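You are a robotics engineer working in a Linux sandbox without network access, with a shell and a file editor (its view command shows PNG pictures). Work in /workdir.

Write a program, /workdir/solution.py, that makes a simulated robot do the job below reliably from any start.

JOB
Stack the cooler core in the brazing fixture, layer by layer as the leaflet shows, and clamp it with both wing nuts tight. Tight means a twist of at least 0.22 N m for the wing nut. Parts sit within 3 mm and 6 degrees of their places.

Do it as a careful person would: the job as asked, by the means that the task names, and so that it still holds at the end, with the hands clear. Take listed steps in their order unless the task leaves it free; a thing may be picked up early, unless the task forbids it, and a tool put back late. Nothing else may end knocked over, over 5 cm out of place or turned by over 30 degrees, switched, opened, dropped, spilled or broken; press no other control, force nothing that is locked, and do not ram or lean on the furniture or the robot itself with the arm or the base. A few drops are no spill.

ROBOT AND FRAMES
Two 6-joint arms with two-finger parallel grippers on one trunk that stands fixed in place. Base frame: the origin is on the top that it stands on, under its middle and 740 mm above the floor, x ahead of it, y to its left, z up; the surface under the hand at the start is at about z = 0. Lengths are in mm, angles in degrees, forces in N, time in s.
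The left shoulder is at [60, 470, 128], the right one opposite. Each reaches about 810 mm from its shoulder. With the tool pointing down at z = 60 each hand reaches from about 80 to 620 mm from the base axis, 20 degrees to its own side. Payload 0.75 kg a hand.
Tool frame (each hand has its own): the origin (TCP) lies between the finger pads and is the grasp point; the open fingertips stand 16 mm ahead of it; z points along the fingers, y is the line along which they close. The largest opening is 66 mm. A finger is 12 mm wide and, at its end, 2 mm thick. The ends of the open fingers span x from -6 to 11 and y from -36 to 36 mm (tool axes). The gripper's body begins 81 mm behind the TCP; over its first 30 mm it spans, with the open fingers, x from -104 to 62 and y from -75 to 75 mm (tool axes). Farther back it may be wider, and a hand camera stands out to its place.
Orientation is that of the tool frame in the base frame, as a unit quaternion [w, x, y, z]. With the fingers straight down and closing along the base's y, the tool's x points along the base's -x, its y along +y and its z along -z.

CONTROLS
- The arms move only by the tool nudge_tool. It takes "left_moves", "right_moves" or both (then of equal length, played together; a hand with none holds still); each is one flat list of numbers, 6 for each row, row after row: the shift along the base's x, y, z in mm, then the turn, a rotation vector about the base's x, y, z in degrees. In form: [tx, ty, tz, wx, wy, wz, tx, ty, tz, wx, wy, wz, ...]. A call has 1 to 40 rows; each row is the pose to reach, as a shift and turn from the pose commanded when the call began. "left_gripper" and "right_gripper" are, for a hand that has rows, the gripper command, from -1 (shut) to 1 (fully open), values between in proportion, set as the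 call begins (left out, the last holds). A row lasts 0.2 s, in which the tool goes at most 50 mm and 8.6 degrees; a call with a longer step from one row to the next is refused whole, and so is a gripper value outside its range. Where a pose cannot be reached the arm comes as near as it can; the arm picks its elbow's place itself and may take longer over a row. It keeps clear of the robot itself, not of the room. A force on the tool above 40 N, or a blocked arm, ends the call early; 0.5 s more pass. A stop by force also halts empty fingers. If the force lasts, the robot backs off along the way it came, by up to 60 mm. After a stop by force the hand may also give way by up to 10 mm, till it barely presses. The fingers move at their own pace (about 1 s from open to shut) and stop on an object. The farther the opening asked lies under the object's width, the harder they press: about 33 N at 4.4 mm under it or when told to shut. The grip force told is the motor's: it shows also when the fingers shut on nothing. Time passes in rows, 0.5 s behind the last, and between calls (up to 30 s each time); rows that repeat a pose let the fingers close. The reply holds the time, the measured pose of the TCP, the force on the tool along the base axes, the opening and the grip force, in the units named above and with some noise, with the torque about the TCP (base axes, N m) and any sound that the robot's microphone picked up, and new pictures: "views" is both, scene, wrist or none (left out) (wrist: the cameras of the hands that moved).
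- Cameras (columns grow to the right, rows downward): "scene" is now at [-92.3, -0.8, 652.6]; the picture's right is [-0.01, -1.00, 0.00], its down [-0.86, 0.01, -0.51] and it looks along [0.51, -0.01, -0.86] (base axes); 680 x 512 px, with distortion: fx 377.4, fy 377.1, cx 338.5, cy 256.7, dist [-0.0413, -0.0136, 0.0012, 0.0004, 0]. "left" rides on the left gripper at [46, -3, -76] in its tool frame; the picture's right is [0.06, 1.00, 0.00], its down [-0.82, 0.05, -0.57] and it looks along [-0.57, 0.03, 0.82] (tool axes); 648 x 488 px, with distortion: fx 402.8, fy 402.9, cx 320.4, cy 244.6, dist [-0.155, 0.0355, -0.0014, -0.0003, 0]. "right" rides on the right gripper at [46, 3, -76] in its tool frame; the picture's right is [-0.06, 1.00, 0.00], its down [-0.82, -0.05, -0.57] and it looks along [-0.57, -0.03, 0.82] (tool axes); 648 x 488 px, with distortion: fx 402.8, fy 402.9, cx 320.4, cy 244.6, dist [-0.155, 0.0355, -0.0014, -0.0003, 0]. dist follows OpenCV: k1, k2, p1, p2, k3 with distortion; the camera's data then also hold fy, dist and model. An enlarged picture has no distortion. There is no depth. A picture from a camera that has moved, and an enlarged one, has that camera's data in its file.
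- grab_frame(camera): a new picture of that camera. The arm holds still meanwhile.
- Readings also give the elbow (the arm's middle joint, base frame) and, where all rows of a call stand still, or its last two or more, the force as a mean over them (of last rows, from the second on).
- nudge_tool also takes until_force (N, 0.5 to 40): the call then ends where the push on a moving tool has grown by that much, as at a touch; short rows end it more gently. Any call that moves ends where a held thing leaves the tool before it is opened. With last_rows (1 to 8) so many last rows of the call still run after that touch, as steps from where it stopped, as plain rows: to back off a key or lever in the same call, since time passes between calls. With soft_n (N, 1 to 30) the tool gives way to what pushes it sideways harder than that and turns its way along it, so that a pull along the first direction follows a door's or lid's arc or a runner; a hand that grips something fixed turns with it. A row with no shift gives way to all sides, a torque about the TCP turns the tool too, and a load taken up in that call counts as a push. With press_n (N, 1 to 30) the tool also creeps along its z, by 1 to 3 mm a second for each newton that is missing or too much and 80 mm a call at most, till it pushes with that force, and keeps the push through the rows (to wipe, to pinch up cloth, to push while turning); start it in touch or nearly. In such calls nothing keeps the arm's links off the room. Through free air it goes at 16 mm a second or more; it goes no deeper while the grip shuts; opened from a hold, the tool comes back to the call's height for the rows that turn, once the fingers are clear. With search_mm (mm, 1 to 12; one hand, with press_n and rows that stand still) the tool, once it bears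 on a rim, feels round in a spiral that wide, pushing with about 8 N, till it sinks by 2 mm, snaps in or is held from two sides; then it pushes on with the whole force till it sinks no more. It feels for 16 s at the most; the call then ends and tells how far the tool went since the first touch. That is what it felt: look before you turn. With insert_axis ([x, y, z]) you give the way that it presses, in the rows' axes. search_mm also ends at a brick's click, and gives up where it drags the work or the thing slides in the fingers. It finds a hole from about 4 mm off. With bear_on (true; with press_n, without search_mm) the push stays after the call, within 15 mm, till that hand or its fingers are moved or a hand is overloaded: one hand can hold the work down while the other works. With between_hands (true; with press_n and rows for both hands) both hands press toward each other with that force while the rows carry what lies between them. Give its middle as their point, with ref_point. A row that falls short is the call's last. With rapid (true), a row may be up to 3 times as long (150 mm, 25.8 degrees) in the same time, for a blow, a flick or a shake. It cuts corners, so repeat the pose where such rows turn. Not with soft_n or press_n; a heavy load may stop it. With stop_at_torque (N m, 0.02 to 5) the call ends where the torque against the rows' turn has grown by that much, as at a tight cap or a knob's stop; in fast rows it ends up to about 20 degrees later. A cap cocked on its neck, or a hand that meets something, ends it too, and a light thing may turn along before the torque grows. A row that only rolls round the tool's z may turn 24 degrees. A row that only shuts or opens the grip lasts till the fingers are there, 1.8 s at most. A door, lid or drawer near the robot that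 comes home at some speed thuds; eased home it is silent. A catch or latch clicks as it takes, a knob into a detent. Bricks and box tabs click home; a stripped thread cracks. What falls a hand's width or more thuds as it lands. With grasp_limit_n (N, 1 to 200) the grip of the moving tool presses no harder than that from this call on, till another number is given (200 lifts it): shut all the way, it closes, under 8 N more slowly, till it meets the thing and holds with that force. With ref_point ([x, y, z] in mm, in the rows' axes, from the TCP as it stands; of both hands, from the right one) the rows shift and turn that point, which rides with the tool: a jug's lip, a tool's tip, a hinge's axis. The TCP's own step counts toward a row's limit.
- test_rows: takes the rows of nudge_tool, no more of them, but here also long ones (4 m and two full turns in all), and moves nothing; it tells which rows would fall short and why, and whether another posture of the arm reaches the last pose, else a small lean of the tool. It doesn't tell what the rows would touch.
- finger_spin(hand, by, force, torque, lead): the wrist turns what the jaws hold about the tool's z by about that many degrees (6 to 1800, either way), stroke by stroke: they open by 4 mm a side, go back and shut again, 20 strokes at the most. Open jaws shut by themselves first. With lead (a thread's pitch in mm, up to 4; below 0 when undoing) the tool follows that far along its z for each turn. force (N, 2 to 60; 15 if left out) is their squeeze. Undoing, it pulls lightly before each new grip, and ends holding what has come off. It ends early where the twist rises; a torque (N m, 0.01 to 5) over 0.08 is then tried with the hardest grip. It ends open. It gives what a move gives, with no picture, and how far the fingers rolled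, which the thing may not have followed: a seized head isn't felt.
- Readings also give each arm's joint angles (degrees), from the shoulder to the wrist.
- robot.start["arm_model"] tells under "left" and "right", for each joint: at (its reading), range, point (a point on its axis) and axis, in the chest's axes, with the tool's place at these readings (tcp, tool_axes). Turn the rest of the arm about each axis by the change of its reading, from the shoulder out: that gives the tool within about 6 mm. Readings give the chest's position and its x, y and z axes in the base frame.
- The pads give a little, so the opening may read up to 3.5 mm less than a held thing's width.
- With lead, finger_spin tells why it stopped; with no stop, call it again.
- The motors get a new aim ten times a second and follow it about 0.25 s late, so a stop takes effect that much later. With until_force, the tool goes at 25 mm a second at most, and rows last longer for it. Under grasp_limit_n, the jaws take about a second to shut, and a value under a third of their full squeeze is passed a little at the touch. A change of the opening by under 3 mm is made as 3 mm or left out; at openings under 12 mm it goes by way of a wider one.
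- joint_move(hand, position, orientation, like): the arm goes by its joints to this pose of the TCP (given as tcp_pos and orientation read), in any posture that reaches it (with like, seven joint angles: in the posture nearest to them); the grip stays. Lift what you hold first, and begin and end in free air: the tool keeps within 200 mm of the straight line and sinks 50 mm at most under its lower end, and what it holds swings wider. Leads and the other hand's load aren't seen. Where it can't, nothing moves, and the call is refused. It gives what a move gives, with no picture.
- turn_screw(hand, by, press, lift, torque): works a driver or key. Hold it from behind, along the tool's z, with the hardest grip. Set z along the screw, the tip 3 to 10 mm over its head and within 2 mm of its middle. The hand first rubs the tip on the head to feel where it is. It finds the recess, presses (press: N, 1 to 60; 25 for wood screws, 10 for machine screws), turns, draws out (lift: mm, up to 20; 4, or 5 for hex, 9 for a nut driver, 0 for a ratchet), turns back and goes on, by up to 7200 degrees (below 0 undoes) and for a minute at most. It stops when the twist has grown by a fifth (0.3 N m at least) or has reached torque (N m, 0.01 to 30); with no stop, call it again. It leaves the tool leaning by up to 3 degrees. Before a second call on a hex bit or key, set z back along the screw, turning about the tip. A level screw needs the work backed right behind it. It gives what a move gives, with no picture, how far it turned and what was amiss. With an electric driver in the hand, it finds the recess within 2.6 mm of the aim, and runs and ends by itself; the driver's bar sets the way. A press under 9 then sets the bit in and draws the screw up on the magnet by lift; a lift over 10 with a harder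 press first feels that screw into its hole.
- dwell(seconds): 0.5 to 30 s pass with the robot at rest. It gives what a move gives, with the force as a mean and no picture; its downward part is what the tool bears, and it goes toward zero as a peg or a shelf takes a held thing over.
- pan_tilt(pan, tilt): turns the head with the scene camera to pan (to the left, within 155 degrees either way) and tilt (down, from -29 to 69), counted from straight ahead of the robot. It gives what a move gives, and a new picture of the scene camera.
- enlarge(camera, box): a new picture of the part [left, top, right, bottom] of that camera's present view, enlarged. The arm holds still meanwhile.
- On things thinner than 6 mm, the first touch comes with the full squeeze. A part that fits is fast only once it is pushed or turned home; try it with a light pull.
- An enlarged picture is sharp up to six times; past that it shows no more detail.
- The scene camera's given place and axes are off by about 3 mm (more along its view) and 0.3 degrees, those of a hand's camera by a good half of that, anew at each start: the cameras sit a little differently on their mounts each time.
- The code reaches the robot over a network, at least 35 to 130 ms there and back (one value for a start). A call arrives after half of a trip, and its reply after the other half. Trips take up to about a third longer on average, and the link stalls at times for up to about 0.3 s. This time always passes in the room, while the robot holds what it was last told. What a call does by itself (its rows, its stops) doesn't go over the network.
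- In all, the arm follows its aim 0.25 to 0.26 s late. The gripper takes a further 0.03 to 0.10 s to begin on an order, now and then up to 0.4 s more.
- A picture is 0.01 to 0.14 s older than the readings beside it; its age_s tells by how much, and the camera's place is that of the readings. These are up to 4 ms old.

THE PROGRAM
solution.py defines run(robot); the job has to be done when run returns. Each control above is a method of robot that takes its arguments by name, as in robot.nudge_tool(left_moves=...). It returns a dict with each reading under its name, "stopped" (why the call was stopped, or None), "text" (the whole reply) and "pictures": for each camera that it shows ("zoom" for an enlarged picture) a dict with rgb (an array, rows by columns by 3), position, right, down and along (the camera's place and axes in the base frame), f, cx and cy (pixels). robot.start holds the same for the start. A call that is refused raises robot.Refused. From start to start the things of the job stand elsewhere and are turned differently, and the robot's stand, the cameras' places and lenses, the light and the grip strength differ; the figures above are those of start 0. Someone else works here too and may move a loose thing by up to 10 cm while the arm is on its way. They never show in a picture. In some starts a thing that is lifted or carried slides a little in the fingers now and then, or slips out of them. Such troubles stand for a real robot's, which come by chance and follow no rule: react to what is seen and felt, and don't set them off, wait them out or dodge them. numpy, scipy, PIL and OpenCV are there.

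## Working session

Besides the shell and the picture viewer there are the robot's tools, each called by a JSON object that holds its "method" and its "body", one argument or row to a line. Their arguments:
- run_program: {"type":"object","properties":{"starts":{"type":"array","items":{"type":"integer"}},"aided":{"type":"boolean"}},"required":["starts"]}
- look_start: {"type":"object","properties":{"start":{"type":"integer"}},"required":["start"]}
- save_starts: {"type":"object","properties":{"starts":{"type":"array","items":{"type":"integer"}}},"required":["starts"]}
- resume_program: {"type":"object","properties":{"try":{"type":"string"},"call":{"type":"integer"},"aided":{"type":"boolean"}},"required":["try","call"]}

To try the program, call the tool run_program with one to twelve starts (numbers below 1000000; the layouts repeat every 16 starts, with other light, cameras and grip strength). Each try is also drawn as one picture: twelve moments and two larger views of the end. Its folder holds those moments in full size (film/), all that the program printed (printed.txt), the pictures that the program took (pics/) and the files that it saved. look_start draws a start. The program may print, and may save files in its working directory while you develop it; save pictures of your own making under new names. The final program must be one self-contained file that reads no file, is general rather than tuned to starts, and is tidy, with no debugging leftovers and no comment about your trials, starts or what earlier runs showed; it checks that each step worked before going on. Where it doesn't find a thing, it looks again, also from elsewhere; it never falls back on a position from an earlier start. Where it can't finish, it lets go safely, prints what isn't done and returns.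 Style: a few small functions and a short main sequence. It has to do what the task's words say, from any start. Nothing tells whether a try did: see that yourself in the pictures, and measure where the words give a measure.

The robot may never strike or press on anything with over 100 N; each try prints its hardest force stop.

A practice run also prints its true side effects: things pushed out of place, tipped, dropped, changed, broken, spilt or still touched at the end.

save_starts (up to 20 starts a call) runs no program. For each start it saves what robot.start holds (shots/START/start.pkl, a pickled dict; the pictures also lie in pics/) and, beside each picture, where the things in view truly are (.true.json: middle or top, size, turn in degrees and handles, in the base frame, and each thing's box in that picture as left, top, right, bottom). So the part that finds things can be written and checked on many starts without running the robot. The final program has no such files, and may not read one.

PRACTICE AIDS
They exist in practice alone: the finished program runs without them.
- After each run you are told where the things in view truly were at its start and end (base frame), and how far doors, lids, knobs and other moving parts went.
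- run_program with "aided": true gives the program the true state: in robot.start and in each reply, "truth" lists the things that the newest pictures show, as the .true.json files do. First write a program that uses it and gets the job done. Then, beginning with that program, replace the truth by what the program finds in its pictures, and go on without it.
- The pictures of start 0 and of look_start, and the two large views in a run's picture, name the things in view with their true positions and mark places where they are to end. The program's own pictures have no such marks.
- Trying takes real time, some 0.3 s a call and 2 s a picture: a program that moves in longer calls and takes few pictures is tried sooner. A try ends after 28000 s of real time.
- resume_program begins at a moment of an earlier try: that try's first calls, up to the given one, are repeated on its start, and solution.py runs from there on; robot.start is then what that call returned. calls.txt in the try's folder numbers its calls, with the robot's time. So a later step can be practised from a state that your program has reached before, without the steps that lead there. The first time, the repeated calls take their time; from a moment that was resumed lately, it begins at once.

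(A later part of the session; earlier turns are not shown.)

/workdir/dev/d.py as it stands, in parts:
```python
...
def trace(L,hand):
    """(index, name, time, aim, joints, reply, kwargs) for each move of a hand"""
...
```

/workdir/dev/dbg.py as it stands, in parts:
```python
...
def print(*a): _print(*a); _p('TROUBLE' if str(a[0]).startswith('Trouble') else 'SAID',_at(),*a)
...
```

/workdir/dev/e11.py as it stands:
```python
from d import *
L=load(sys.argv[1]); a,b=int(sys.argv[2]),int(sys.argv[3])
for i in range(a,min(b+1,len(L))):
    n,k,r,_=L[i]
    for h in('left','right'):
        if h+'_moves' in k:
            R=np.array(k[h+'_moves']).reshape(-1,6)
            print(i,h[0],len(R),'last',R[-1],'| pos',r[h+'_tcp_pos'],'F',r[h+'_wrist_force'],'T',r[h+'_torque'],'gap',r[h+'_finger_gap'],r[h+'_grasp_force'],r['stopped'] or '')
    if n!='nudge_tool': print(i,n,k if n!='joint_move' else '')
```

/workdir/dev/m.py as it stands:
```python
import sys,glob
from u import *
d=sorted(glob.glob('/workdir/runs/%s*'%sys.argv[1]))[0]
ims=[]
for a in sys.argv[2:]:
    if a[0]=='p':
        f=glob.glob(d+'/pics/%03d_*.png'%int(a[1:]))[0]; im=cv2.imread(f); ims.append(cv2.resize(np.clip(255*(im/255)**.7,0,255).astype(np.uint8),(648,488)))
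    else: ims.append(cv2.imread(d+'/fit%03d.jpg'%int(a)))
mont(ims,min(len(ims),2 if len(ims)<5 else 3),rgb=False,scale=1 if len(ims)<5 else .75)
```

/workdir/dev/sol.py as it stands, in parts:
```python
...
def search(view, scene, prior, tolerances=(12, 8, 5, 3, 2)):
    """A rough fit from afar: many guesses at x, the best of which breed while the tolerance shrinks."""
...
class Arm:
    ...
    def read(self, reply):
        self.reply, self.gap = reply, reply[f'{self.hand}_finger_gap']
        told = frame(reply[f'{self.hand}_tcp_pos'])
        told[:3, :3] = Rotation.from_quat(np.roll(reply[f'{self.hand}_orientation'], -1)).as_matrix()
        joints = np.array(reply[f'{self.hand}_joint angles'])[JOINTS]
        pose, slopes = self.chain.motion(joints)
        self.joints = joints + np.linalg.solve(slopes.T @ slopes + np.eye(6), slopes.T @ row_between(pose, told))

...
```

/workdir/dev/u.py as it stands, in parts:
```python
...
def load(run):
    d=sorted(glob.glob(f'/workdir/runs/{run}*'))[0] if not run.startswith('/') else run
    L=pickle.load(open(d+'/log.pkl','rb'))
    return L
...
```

```bash
cd /workdir/runs; cat ../src/80_nuts.py; awk '/== nut/{n++} n>=2' 048_start252/trace.txt | grep -v "take_bear" | cut -c1-170 | head -70
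```

```text
# ---------------------------------------------------------------- the wing nuts

THREAD_TOP, SNUG, TIGHT = 81.0, 0.13, 0.33  # mm, N m, N m
STROKE_END, STROKE, WING_LEAD = 150, 215, 45  # a finger's edge meets a wing this far past the middle between the two
CLEAR_GAP, DRIVING_GAP = 54, 19.5


def start_nut(bench, x):
    """Lets a wing nut down over a stud's plain tip, gently till it is sure to be on."""
    arm, tip = fetch(bench, 'wing nut', bench.fixture.pose @ flat(x, 0, STUD_TOP, 90), 8)
    for _ in range(3):
        line_up(bench, arm, raised(tip, 5))
        arm.glide(raised(tip, -7) @ inverse(arm.grip), 2, push=0)
        if (arm.pose @ arm.grip)[2, 3] < STUD_TOP - 3:
            break
        rise(bench, arm, arm.pose[2, 3] + 15)
    else:
        raise Trouble('the wing nut does not go over its stud')
    lower(arm, raised(tip, THREAD_TOP - STUD_TOP) @ inverse(arm.grip), 3, 4)
    arm.held.stacked = True
    let_go(bench, arm, STUD_TOP + 40)


def locate_nut(view, nut, screens=(), least=0.45):
    """Corrects the height and the turn of a wing nut that should sit on a stud. Tells whether it does."""
    seen, guesses = copy(nut), [nut.pose @ flat(yaw=yaw) for yaw in range(0, 180, 30)]
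    if locate(view, seen, spread(1, 1, 3, 0.3, 0.3, 10), screens, guesses=guesses, least=least) is None:
        return False
    nut.pose = flat(*nut.pose[:2, 3], seen.pose[2, 3], yaw_of(seen.pose))
    return True


def put_nut_on(bench, x):
    """Gives the wing nut that the head camera shows on a stud, after putting one there if need be."""
    while True:
        views = bench.overview()
        seen = Thing('wing nut', bench.fixture.pose @ flat(x, 0, THREAD_TOP - 3))
        distance, nut = min(((np.linalg.norm(row_between(thing.pose, seen.pose)[:2]), thing) for thing in bench.things
                             if thing.kind == seen.kind), key=first, default=(np.inf, None))
        if nut and locate_nut(bench.head.close_up(apply(seen.pose, block(60, 60, 20))), seen, [bench.fixture], 0.65):
            bench.before, nut.pose, nut.stacked, nut.astray = views, seen.pose, True, False
            return nut
        if distance < STUD_X and nut.stacked:
            nut.stacked, nut.astray = False, True
            raise Trouble('the wing nut does not sit on its stud')
        start_nut(bench, x)


def between_wings(arm, nut, level):
    """The pose, and the wrist's angle, with the fingers midway between a nut's wings and a stroke ahead of them."""
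    pose = pointing_down(*nut.pose[:2, 3], level + 5 + TIP[2], yaw_of(nut.pose) + 90)
    first, spin = STROKE_END - STROKE - 20, (arm.chain.solve(pose) - arm.errors[:6])[SPIN] * arm.chain.sense
    start = first + (spin - first) % 180
    return pose @ flat(yaw=start - spin), start


def is_down(arm, nut, level):
    """Looks how a nut's wings stand, and tells whether it is down on the pressure bar."""
    if not locate_nut(arm.picture(), nut):
        raise Trouble('a wing nut does not show between the fingers')
    return nut.pose[2, 3] < level + 4.5


def drive_wings(arm, nut, level, twist, snug):
    """Pushes the wings round with the fingers' edges, in small steps once the nut is snug. Tells if it took the twist."""
    tight, twists = False, [0]
    for _ in range(24):
        pose, start = between_wings(arm, nut, level)
        arm.spin_to(start, 22, **arm.jaws(CLEAR_GAP))
        arm.trim(pose, 1.6, push=0)
        snug = snug or arm.spin_to(STROKE_END, 14, stop_at_torque=0.12, **arm.jaws(DRIVING_GAP))
        while snug and not tight and arm.spin < STROKE_END + 10:
            stopped = arm.spin_to(arm.spin + 8, 2, stop_at_torque=0.25, **arm.jaws(DRIVING_GAP))
            twists.append(arm.reply[f'{arm.hand}_torque'][2])
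            tight = 'torque' in (stopped or '') or np.mean(twists[-2:]) > twist
        nut.pose = flat(*nut.pose[:3, 3], yaw_of(arm.pose) + 90 + WING_LEAD)
        snug = snug and twists[-1] > SNUG
        if tight:
            break
    arm.spin_to(arm.spin - WING_LEAD, 10, **arm.jaws(CLEAR_GAP))
    return tight


def tighten_nut(bench, x, level, twist):
    """Screws a stud's nut down till it takes a twist, and sees that it then sits on the pressure bar."""
    nut = put_nut_on(bench, x)
    arm = min(bench.arms, key=lambda arm: arm.stretch(nut.pose @ DOWN))
    pose, _ = between_wings(arm, nut, level)
    approach(bench, arm, raised(pose, LOOK_HEIGHT))
    lower(arm, raised(pose, LOOK_HEIGHT), 25, 6, **arm.jaws(CLEAR_GAP))
    lower(arm, pose)
    if not drive_wings(arm, nut, level, twist, snug=is_down(arm, nut, level)):
        raise Trouble('a wing nut does not get tight')
    if not is_down(arm, nut, level):
        raise Trouble('a wing nut is stuck above the pressure bar')
    rise(bench, arm, STUD_TOP + 40)
== nut @707 t1314
 take right wing nut [ 321.8 -306.1    0. ] yaw 125 hold [0. 0. 4.] lean 0 cost 4.0  to [160.   0.   0.] @707 t1314
  lower z34 [ 3.4  2.2  1.3  0.3 -0.4 -0.2] @711
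  fit 133 @712 look_at/hand wing nut q 0.90/110 s 0.83 x [ 0.8 -0.4  0.  -0.  -0.   1.9]
  top 20.1
  lower z4 [-0.3  1.1  1.4  0.2 -0.2  0.1] @714
  trim z5 [-0.5 -0.1  0.4 -0.2 -0.3  0.2] @717
 took gap 38.9 force 10.1 @718 t1339
  lower z36 [-0.  -0.5  0.1 -0.   0.1  0. ] @724
  lower z6 [-0.2  1.7  1.4  0.1  0.  -0. ] @725
 take left wing nut [159.9   1.8   0. ] yaw -0 hold [0. 0. 4.] lean 0 cost 0.0  to [261.2 152.1  93.2] @730 t1365
  lower z34 [ 0.2 -0.4 -1.1  0.3  0.2 -0.1] @737
  fit 135 @738 look_at/hand wing nut q 0.78/109 s 0.77 x [ 1.3 -0.8  0.   0.   0.  -0.6]
  top 20.0
  lower z4 [ 0.1  0.3  0.6 -0.1  0.   0.1] @740
  trim z5 [ 0.1  0.3  0.  -0.1  0.   0.1] @740
 took gap 39.1 force 9.5 @741 t1392
  fit 136 @746 check_grip/hand wing nut q 0.66/101 s 0.65 x [ 0.7 -0.8  0.8 -0.  -0.3  0.1]
  trim z102 [ 0.1  0.5  0.5 -0.3  0.   0. ] @748
  fit 137 @749 check_grip/hand wing nut q 0.70/101 s 0.64 x [-0.1 -0.2  0.7 -0.1 -1.1  0.2]
  fit 138 @749 check_aim/hand fixture q 0.93/42 s 0.89 x [-0.1  0.   0.1 -0.   0.  -0. ]
  trim z102 [-0.3 -0.1 -0.6 -0.4 -1.1 -0. ] @753
  @755 nudge_tool stopped: stopped in row 7 (left hand): the held thing left the tool; the commanded pose is now the measured one stopped in row 7 (left hand): the held t
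TROUBLE @755 t1416 Trouble: the wing nut slipped out of the left hand.
  hunt wing nut [212.3 160.3  31.8] ypr [-164.5  -45.3  -23.7] @765 t1430
  hunt wing nut [216.6 162.3  22.2] ypr [-126.4  -84.7  -57.8] @772 t1449
  fit 139 @772 track_down q 0.75/216 s 0.72 x [-0.9 -0.1 -0.1 -0.5 -0.1 -0.2]
  tracked wing nut [216.6 162.4  21.2] ypr [-126.1  -85.   -58.5] @772 t1449
survey @783 t1474 missing []
  nut False z 77.8
== nut @786 t1474
 take left wing nut [206.6 163.2  20.8] yaw -126 hold [0.  0.  7.3] lean 40 cost 644.5  to [160. -20.   0.] @794 t1482
TROUBLE @800 t1502 Trouble: the left hand met something 8 mm too early.
  hunt wing nut [212.8 160.6  30.7] ypr [-164.1  -43.9  -24.2] @810 t1520
  hunt wing nut [216.7 162.8  21.8] ypr [-118.9  -86.1  -66.9] @817 t1538
  fit 141 @817 track_down q 0.83/216 s 0.82 x [-0.7  0.1 -0.1 -0.3 -0.1 -0.3]
  tracked wing nut [216.5 162.6  21.2] ypr [-119.5  -86.4  -66.6] @817 t1538
survey @828 t1562 missing []
  nut False z 77.8
== nut @831 t1562
 take left wing nut [206.6 163.7  20.9] yaw -119 hold [0.  0.  7.3] lean 40 cost 618.5  to [160. -20.   0.] @831 t1562
  lower z51 [ 0.7 -0.6  7.1 -2.  -0.  -0.9] @837
  fit 143 @838 look_at/hand wing nut q 0.82/39 s 0.81 x [-1.4  0.1 -0.1 -0.3 -0.2 -1.9]
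  top 39.5
  @840 nudge_tool stopped: stopped in row 7 (left hand): the force on the tool passed its limit at 51 N (the readings are from after the stop); the commanded pose is now 
TROUBLE @840 t1592 Trouble: the left arm was stopped: stopped in row 7 (left hand): the force on the tool passed its limit at 51 N (the readings are from after the stop);
  hunt wing nut [207.9 158.   41.1] ypr [-164.5  -44.3  -24.3] @850 t1611
  hunt wing nut [217.1 162.4  21.1] ypr [-165.5  -85.   -20.1] @857 t1630
  fit 144 @857 track_down q 0.82/213 s 0.80 x [ 0.1 -0.1 -0.5 -0.6 -0.5  0.2]
  tracked wing nut [216.6 162.4  21.2] ypr [-161.3  -85.4  -24.9] @857 t1630
survey @868 t1656 missing []
  nut False z 77.8
== nut @871 t1656
 take left wing nut [206.7 163.5  20.4] yaw -161 hold [0.  0.  7.3] lean 40 cost 536.5  to [160. -20.   0.] @872 t1656
  lower z51 [ 0.6 -1.9  5.8 -1.6 -0.2 -0.7] @878
  fit 146 @879 look_at/hand wing nut q 0.64/32 s 0.64 x [-1.7 -0.3  0.8 -0.6 -0.6 -0.9]
  top 38.8
  @881 nudge_tool stopped: stopped in row 6 (left hand): the force on the tool passed its limit at 45 N (the readings are from after the stop); the commanded pose is now 
TROUBLE @881 t1686 Trouble: the left arm was stopped: stopped in row 6 (left hand): the force on the tool passed its limit at 45 N (the readings are from after the stop);
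  hunt wing nut [211.8 160.   33. ] ypr [-165.2  -43.5  -23.7] @891 t1704
  hunt wing nut [216.8 162.4  21.7] ypr [-131.   -85.6  -53.4] @898 t1723
  fit 147 @898 track_down q 0.84/216 s 0.83 x [-0.4  0.2 -0.2 -0.4 -0.1 -0.1]
  tracked wing nut [216.5 162.2  21.2] ypr [-130.6  -85.8  -54.3] @898 t1723
survey @909 t1746 missing []
  nut False z 77.8
== nut @912 t1746
 take left wing nut [206.6 163.1  20.8] yaw -131 hold [0.  0.  7.3] lean 40 cost 639.5  to [160. -20.   0.] @912 t1746
TROUBLE @918 t1772 Trouble: the left hand met something 8 mm too early.
  hunt wing nut [219.  149.9  22. ] ypr [24.2  0.   0. ] @927 t1789
  hunt wing nut [216.7 162.6  22.2] ypr [-116.1  -84.9  -68.8] @934 t1808
```

View /workdir/runs/048_start252/film.png

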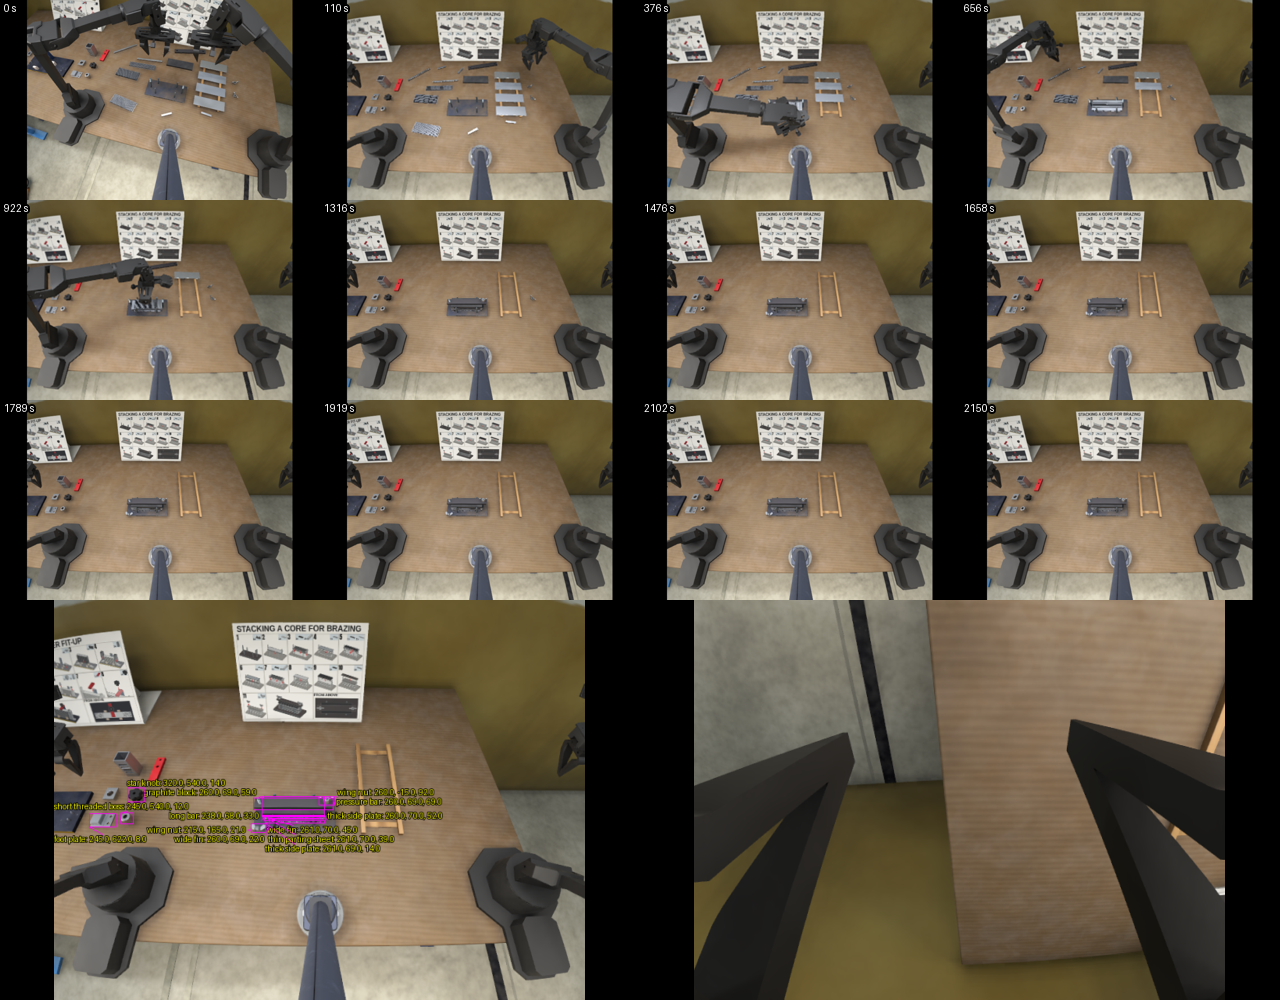

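```bash
cd /workdir/dev; python3 e11.py 048_start252 748 757 | cut -c1-220; python3 m.py 048_start252 135 136 137 138 139 143; grep -h "check_grip/hand wing nut" ../runs/04[58]_*/trace.txt | awk '{print $8}' | cut -d/ -f1 | sort -n | tr '\n' ' '; grep -B3 "wing nut slipped" ../runs/0[34][3589]_*/trace.txt | cut -c1-170
```

```text
748 l 5 last [-0.24 -0.33  0.15 -0.34  0.04  0.07] | pos [268.1, 161.2, 117.8] F [0.2, -0.7, 0.3] T [0.19, 0.08, -0.02] gap 37.7 9.8 
749 grab_frame {'camera': 'left'}
750 l 5 last [ 0.35 -0.08 -1.34  0.21  0.14 -0.25] | pos [268.7, 160.3, 117.4] F [2.8, -3.3, 2.6] T [0.15, 0.05, -0.02] gap 37.7 9.8 
751 l 5 last [-0.14  0.36 -0.54  0.11  0.11 -0.08] | pos [268.3, 160.3, 116.5] F [0.8, -1.1, -0.1] T [-0.01, 0.0, 0.0] gap 37.7 9.8 
752 l 5 last [-0.49  0.14 -0.    0.02  0.04 -0.01] | pos [268.1, 160.7, 116.2] F [1.6, -3.5, 1.2] T [0.04, 0.01, -0.01] gap 37.7 9.2 
753 l 5 last [-0.03  0.15 -0.31 -0.03 -0.02 -0.02] | pos [267.9, 160.8, 116.1] F [1.1, -0.7, 0.0] T [0.08, 0.02, -0.03] gap 37.7 9.6 
754 l 14 last [  0.48  -0.15 -11.4    0.47   1.1   -0.01] | pos [266.6, 162.8, 105.1] F [0.5, 0.2, -1.2] T [0.14, 0.09, -0.01] gap 32.5 9.1 
755 l 8 last [ 0.05 -0.11 -5.38 -0.01  0.   -0.02] | pos [266.6, 160.8, 97.8] F [-0.2, 1.2, 0.7] T [-0.1, -0.18, 0.01] gap 15.4 9.6 stopped in row 7 (left hand): the held thing left the tool; the commanded pose is now th
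756 l 2 last [0. 0. 0. 0. 0. 0.] | pos [266.6, 160.7, 97.8] F [0.2, -0.2, -0.8] T [0.02, -0.07, 0.02] gap 26.4 0.1 
757 l 7 last [-2.09  2.45 20.24  0.45  0.25 -0.05] | pos [264.7, 163.3, 116.4] F [0.5, -0.4, -0.9] T [-0.09, -0.12, 0.0] gap 26.4 0.1 
0.65 0.66 0.70 0.74 0.77 0.85 0.86 0.86 0.86 0.87 0.87 0.87 0.88 0.88 0.88 0.88 0.88 0.89 0.89 0.89 0.89 0.90 0.90 0.90 0.90 0.91 0.91 0.91 0.91 0.91 0.91 0.91 0.91 0.91 0.91 0.92 0.92 0.92 0.92 0.92 0.92 0.92 0.92 0.92 0.92 0.92 0.93 0.93 0.93 0.93 0.93 0.93 0.93 0.93 0.93 0.93 0.93 0.93 0.93 0.93 0.93 0.93 0.93 0.94 0.94 0.94 0.94 0.94 0.94 0.94 0.94 0.95 0.95 0.95 0.95 0.95 0.95 0.95 0.95 0.95 0.95 0.95 0.95 0.95 0.96 0.96 0.96 0.96 0.96 0.96 0.96 0.96 0.96 0.97 0.97 0.97 0.97 0.97 0.98 0.99 0.99 ../runs/035_start213/trace.txt-  fit 156 @898 check_aim/hand fixture q 0.79/70 s 0.76 x [ 0.1  0.4  0.  -0.   0.  -0. ]
../runs/035_start213/trace.txt-  trim z101 [ 0.1  0.5 -2.1  0.5  1.  -0.1] @902
../runs/035_start213/trace.txt-  @904 nudge_tool stopped: stopped in row 8 (right hand): the held thing left the tool; the commanded pose is now the measured one stopped 
../runs/035_start213/trace.txt:TROUBLE @904 t1722 Trouble: the wing nut slipped out of the right hand.
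--
../runs/035_start218/trace.txt-  trim z5 [ 0.   0.6 -0.   0.  -0.   0.1] @796
../runs/035_start218/trace.txt- took gap 38.5 force 32.4 @797 t1522
../runs/035_start218/trace.txt-  @800 nudge_tool stopped: stopped in row 17 (right hand): the held thing left the tool; the commanded pose is now the measured one stopped
../runs/035_start218/trace.txt:TROUBLE @800 t1532 Trouble: the wing nut slipped out of the right hand.
--
../runs/043_start230/trace.txt-  trim z4 [-0.7 -0.6 -3.5  0.1 -0.1 -0.1] @1675
../runs/043_start230/trace.txt- took gap 38.9 force 11.3 @1676 t2059
../runs/043_start230/trace.txt-  @1678 nudge_tool stopped: stopped in row 7 (right hand): the held thing left the tool; the commanded pose is now the measured one stopped
../runs/043_start230/trace.txt:TROUBLE @1678 t2064 Trouble: the wing nut slipped out of the right hand.
--
../runs/045_start240/trace.txt-  trim z5 [ 0.5  0.6  0.   0.  -0.1  0. ] @868
../runs/045_start240/trace.txt- took gap 39.1 force 9.6 @869 t1631
../runs/045_start240/trace.txt-  @870 nudge_tool stopped: stopped in row 6 (right hand): the held thing left the tool; the commanded pose is now the measured one stopped 
../runs/045_start240/trace.txt:TROUBLE @870 t1633 Trouble: the wing nut slipped out of the right hand.
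--
../runs/048_start252/trace.txt-  fit 138 @749 check_aim/hand fixture q 0.93/42 s 0.89 x [-0.1  0.   0.1 -0.   0.  -0. ]
../runs/048_start252/trace.txt-  trim z102 [-0.3 -0.1 -0.6 -0.4 -1.1 -0. ] @753
../runs/048_start252/trace.txt-  @755 nudge_tool stopped: stopped in row 7 (left hand): the held thing left the tool; the commanded pose is now the measured one stopped i
../runs/048_start252/trace.txt:TROUBLE @755 t1416 Trouble: the wing nut slipped out of the left hand.
```

View /workdir/v.png

```text
read_image /workdir/v.png failed: ret.returncode=1, ret.stderr=b'convert: the picture is 4374x732 pixels; each side may be at most 4096\n'
```

```bash
cd /workdir/dev; python3 m.py 048_start252 135 136 137 138; for r in $(ls -d ../runs/04[358]_* | cut -d/ -f3); do python3 - $r <<'EOF'
import sys,re
from u import load
r=sys.argv[1]; T=open('../runs/%s/trace.txt'%r).read().split('\n'); L=None
for i,l in enumerate(T):
    if 'check_grip/hand wing nut' in l and any('lower z8' in x for x in T[i+1:i+4]):
        L=L or load(r); c=int(re.search(r'@(\d+)',[x for x in T[i+1:i+4] if 'lower z8' in x][0])[1]); c0=int(re.search(r'@(\d+)',l)[1])
        h='left' if 'left_moves' in L[c][1] else 'right'; tk=[x for x in T[:i] if 'took gap' in x][-1].split()[2]
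        g=[L[j][2][h+'_finger_gap'] for j in (c0,c-1,c)]
        print(r[-3:],tk,*g,end=' | ')
EOF
done
```

```text
Traceback (most recent call last):
  File "<stdin>", line 8, in <module>
KeyError: 'right_finger_gap'
Traceback (most recent call last):
  File "<stdin>", line 8, in <module>
KeyError: 'left_finger_gap'
Traceback (most recent call last):
  File "<stdin>", line 8, in <module>
KeyError: 'left_finger_gap'
Traceback (most recent call last):
  File "<stdin>", line 8, in <module>
KeyError: 'right_finger_gap'
Traceback (most recent call last):
  File "<stdin>", line 8, in <module>
KeyError: 'right_finger_gap'
Traceback (most recent call last):
  File "<stdin>", line 8, in <module>
KeyError: 'right_finger_gap'
Traceback (most recent call last):
  File "<stdin>", line 8, in <module>
KeyError: 'right_finger_gap'
Traceback (most recent call last):
  File "<stdin>", line 8, in <module>
KeyError: 'right_finger_gap'
Traceback (most recent call last):
  File "<stdin>", line 8, in <module>
KeyError: 'right_finger_gap'
Traceback (most recent call last):
  File "<stdin>", line 8, in <module>
KeyError: 'right_finger_gap'
Traceback (most recent call last):
  File "<stdin>", line 8, in <module>
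KeyError: 'right_finger_gap'
Traceback (most recent call last):
  File "<stdin>", line 8, in <module>
KeyError: 'right_finger_gap'
Traceback (most recent call last):
  File "<stdin>", line 8, in <module>
KeyError: 'right_finger_gap'
Traceback (most recent call last):
  File "<stdin>", line 8, in <module>
KeyError: 'right_finger_gap'
Traceback (most recent call last):
  File "<stdin>", line 8, in <module>
KeyError: 'right_finger_gap'
Traceback (most recent call last):
  File "<stdin>", line 8, in <module>
KeyError: 'right_finger_gap'
Traceback (most recent call last):
  File "<stdin>", line 8, in <module>
KeyError: 'right_finger_gap'
Traceback (most recent call last):
  File "<stdin>", line 8, in <module>
KeyError: 'right_finger_gap'
Traceback (most recent call last):
  File "<stdin>", line 8, in <module>
KeyError: 'right_finger_gap'
Traceback (most recent call last):
  File "<stdin>", line 8, in <module>
KeyError: 'right_finger_gap'
Traceback (most recent call last):
  File "<stdin>", line 8, in <module>
KeyError: 'right_finger_gap'
Traceback (most recent call last):
  File "<stdin>", line 8, in <module>
KeyError: 'right_finger_gap'
Traceback (most recent call last):
  File "<stdin>", line 8, in <module>
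KeyError: 'right_finger_gap'
Traceback (most recent call last):
  File "<stdin>", line 8, in <module>
KeyError: 'left_finger_gap'
Traceback (most recent call last):
  File "<stdin>", line 8, in <module>
KeyError: 'right_finger_gap'
Traceback (most recent call last):
  File "<stdin>", line 8, in <module>
KeyError: 'right_finger_gap'
Traceback (most recent call last):
  File "<stdin>", line 8, in <module>
KeyError: 'right_finger_gap'
Traceback (most recent call last):
  File "<stdin>", line 8, in <module>
KeyError: 'left_finger_gap'
Traceback (most recent call last):
  File "<stdin>", line 8, in <module>
KeyError: 'right_finger_gap'
Traceback (most recent call last):
  File "<stdin>", line 8, in <module>
KeyError: 'right_finger_gap'
```

View /workdir/v.png

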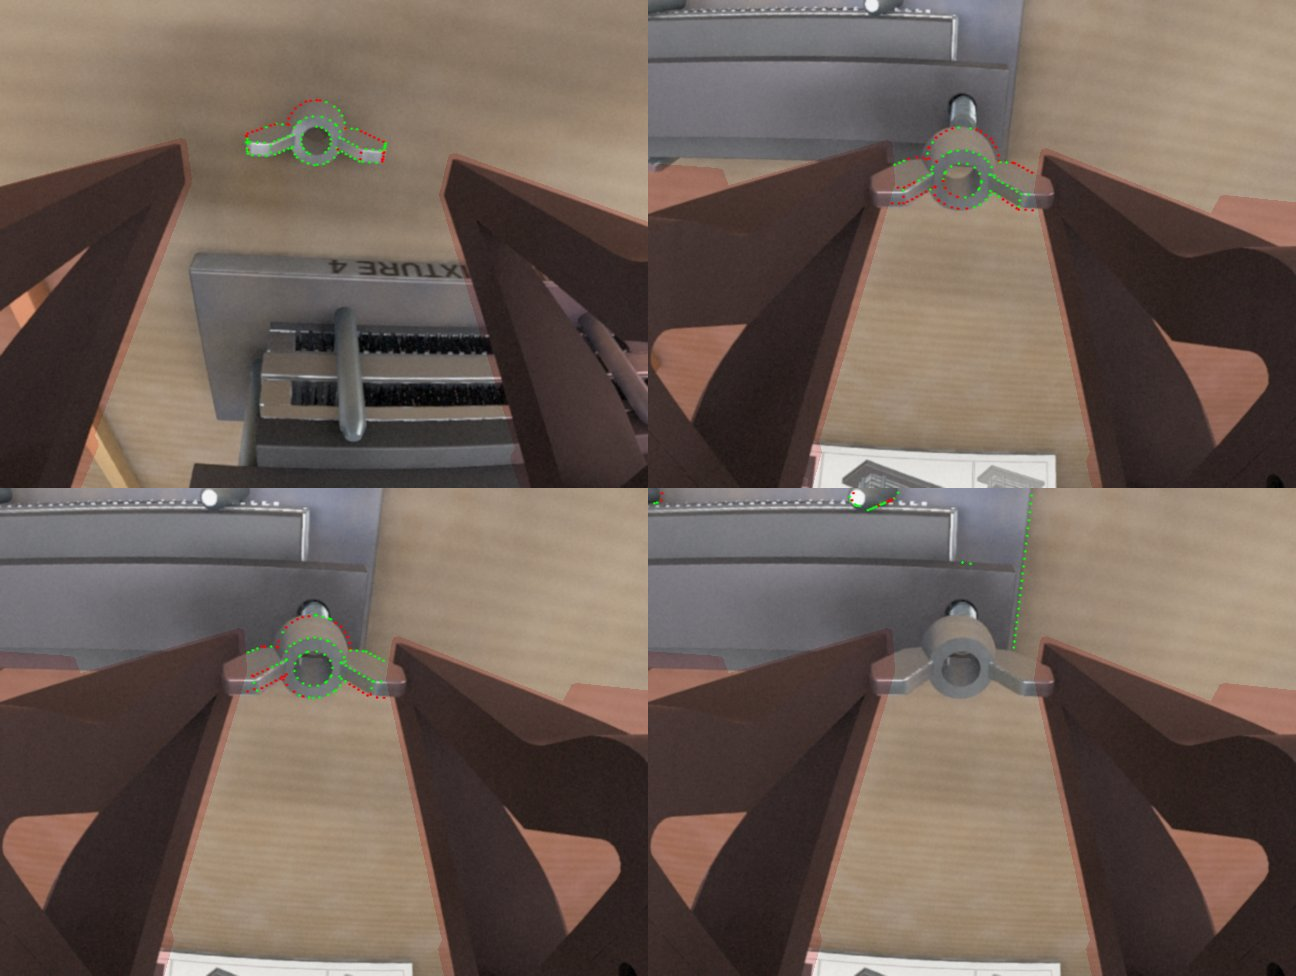

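```bash
cd /workdir; ls; wc -l src/*; ls dev | head -100
```

```text
dev
pics
runs
shots
solution.py
src
start0
v.png
v2.png
v3.png
   90 src/10_geometry.py
  140 src/20_shapes.py
  228 src/30_vision.py
  228 src/40_survey.py
   97 src/45_hunt.py
  334 src/50_arm.py
  240 src/60_bench.py
  324 src/70_handling.py
   98 src/80_nuts.py
   73 src/90_main.py
 1852 total
a.txt
b.txt
build.py
cache0.pkl
cache1.pkl
cache10.pkl
cache11.pkl
cache12.pkl
cache13.pkl
cache14.pkl
cache15.pkl
cache2.pkl
cache3.pkl
cache4.pkl
cache5.pkl
cache6.pkl
cache7.pkl
cache8.pkl
cache9.pkl
cases.py
d.py
dbg.py
drops.py
e1.py
e10.py
e11.py
e12.py
e13.py
e14.py
e15.py
e16.py
e17.py
e2.pkl
e2.py
e20.py
e21.py
e22.py
e23.py
e24.py
e25.py
e26.py
e27.py
e28.py
e29.py
e2b.pkl
e3.py
e30.py
e31.py
e32.py
e33.py
e34.py
e35.py
e36.py
e37.py
e38.py
e39.py
e3b.py
e4.py
e40.py
e41.py
e42.py
e43.py
e44.py
e45.py
e46.py
e47.py
e48.py
e49.py
e5.py
e6.py
e7.py
e8.py
e9.py
ed.py
exphead.py
kin0.py
m.py
mkfins.py
mkreplay.py
o0.txt
o1.txt
p1.py
p10.py
p11.py
p12.py
p13.py
p14.py
p15.py
p16.py
p17.py
p18.py
p19.py
p2.py
p20.py
p21.py
p22.py
p23.py
p3.py
p4.py
p5.py
```

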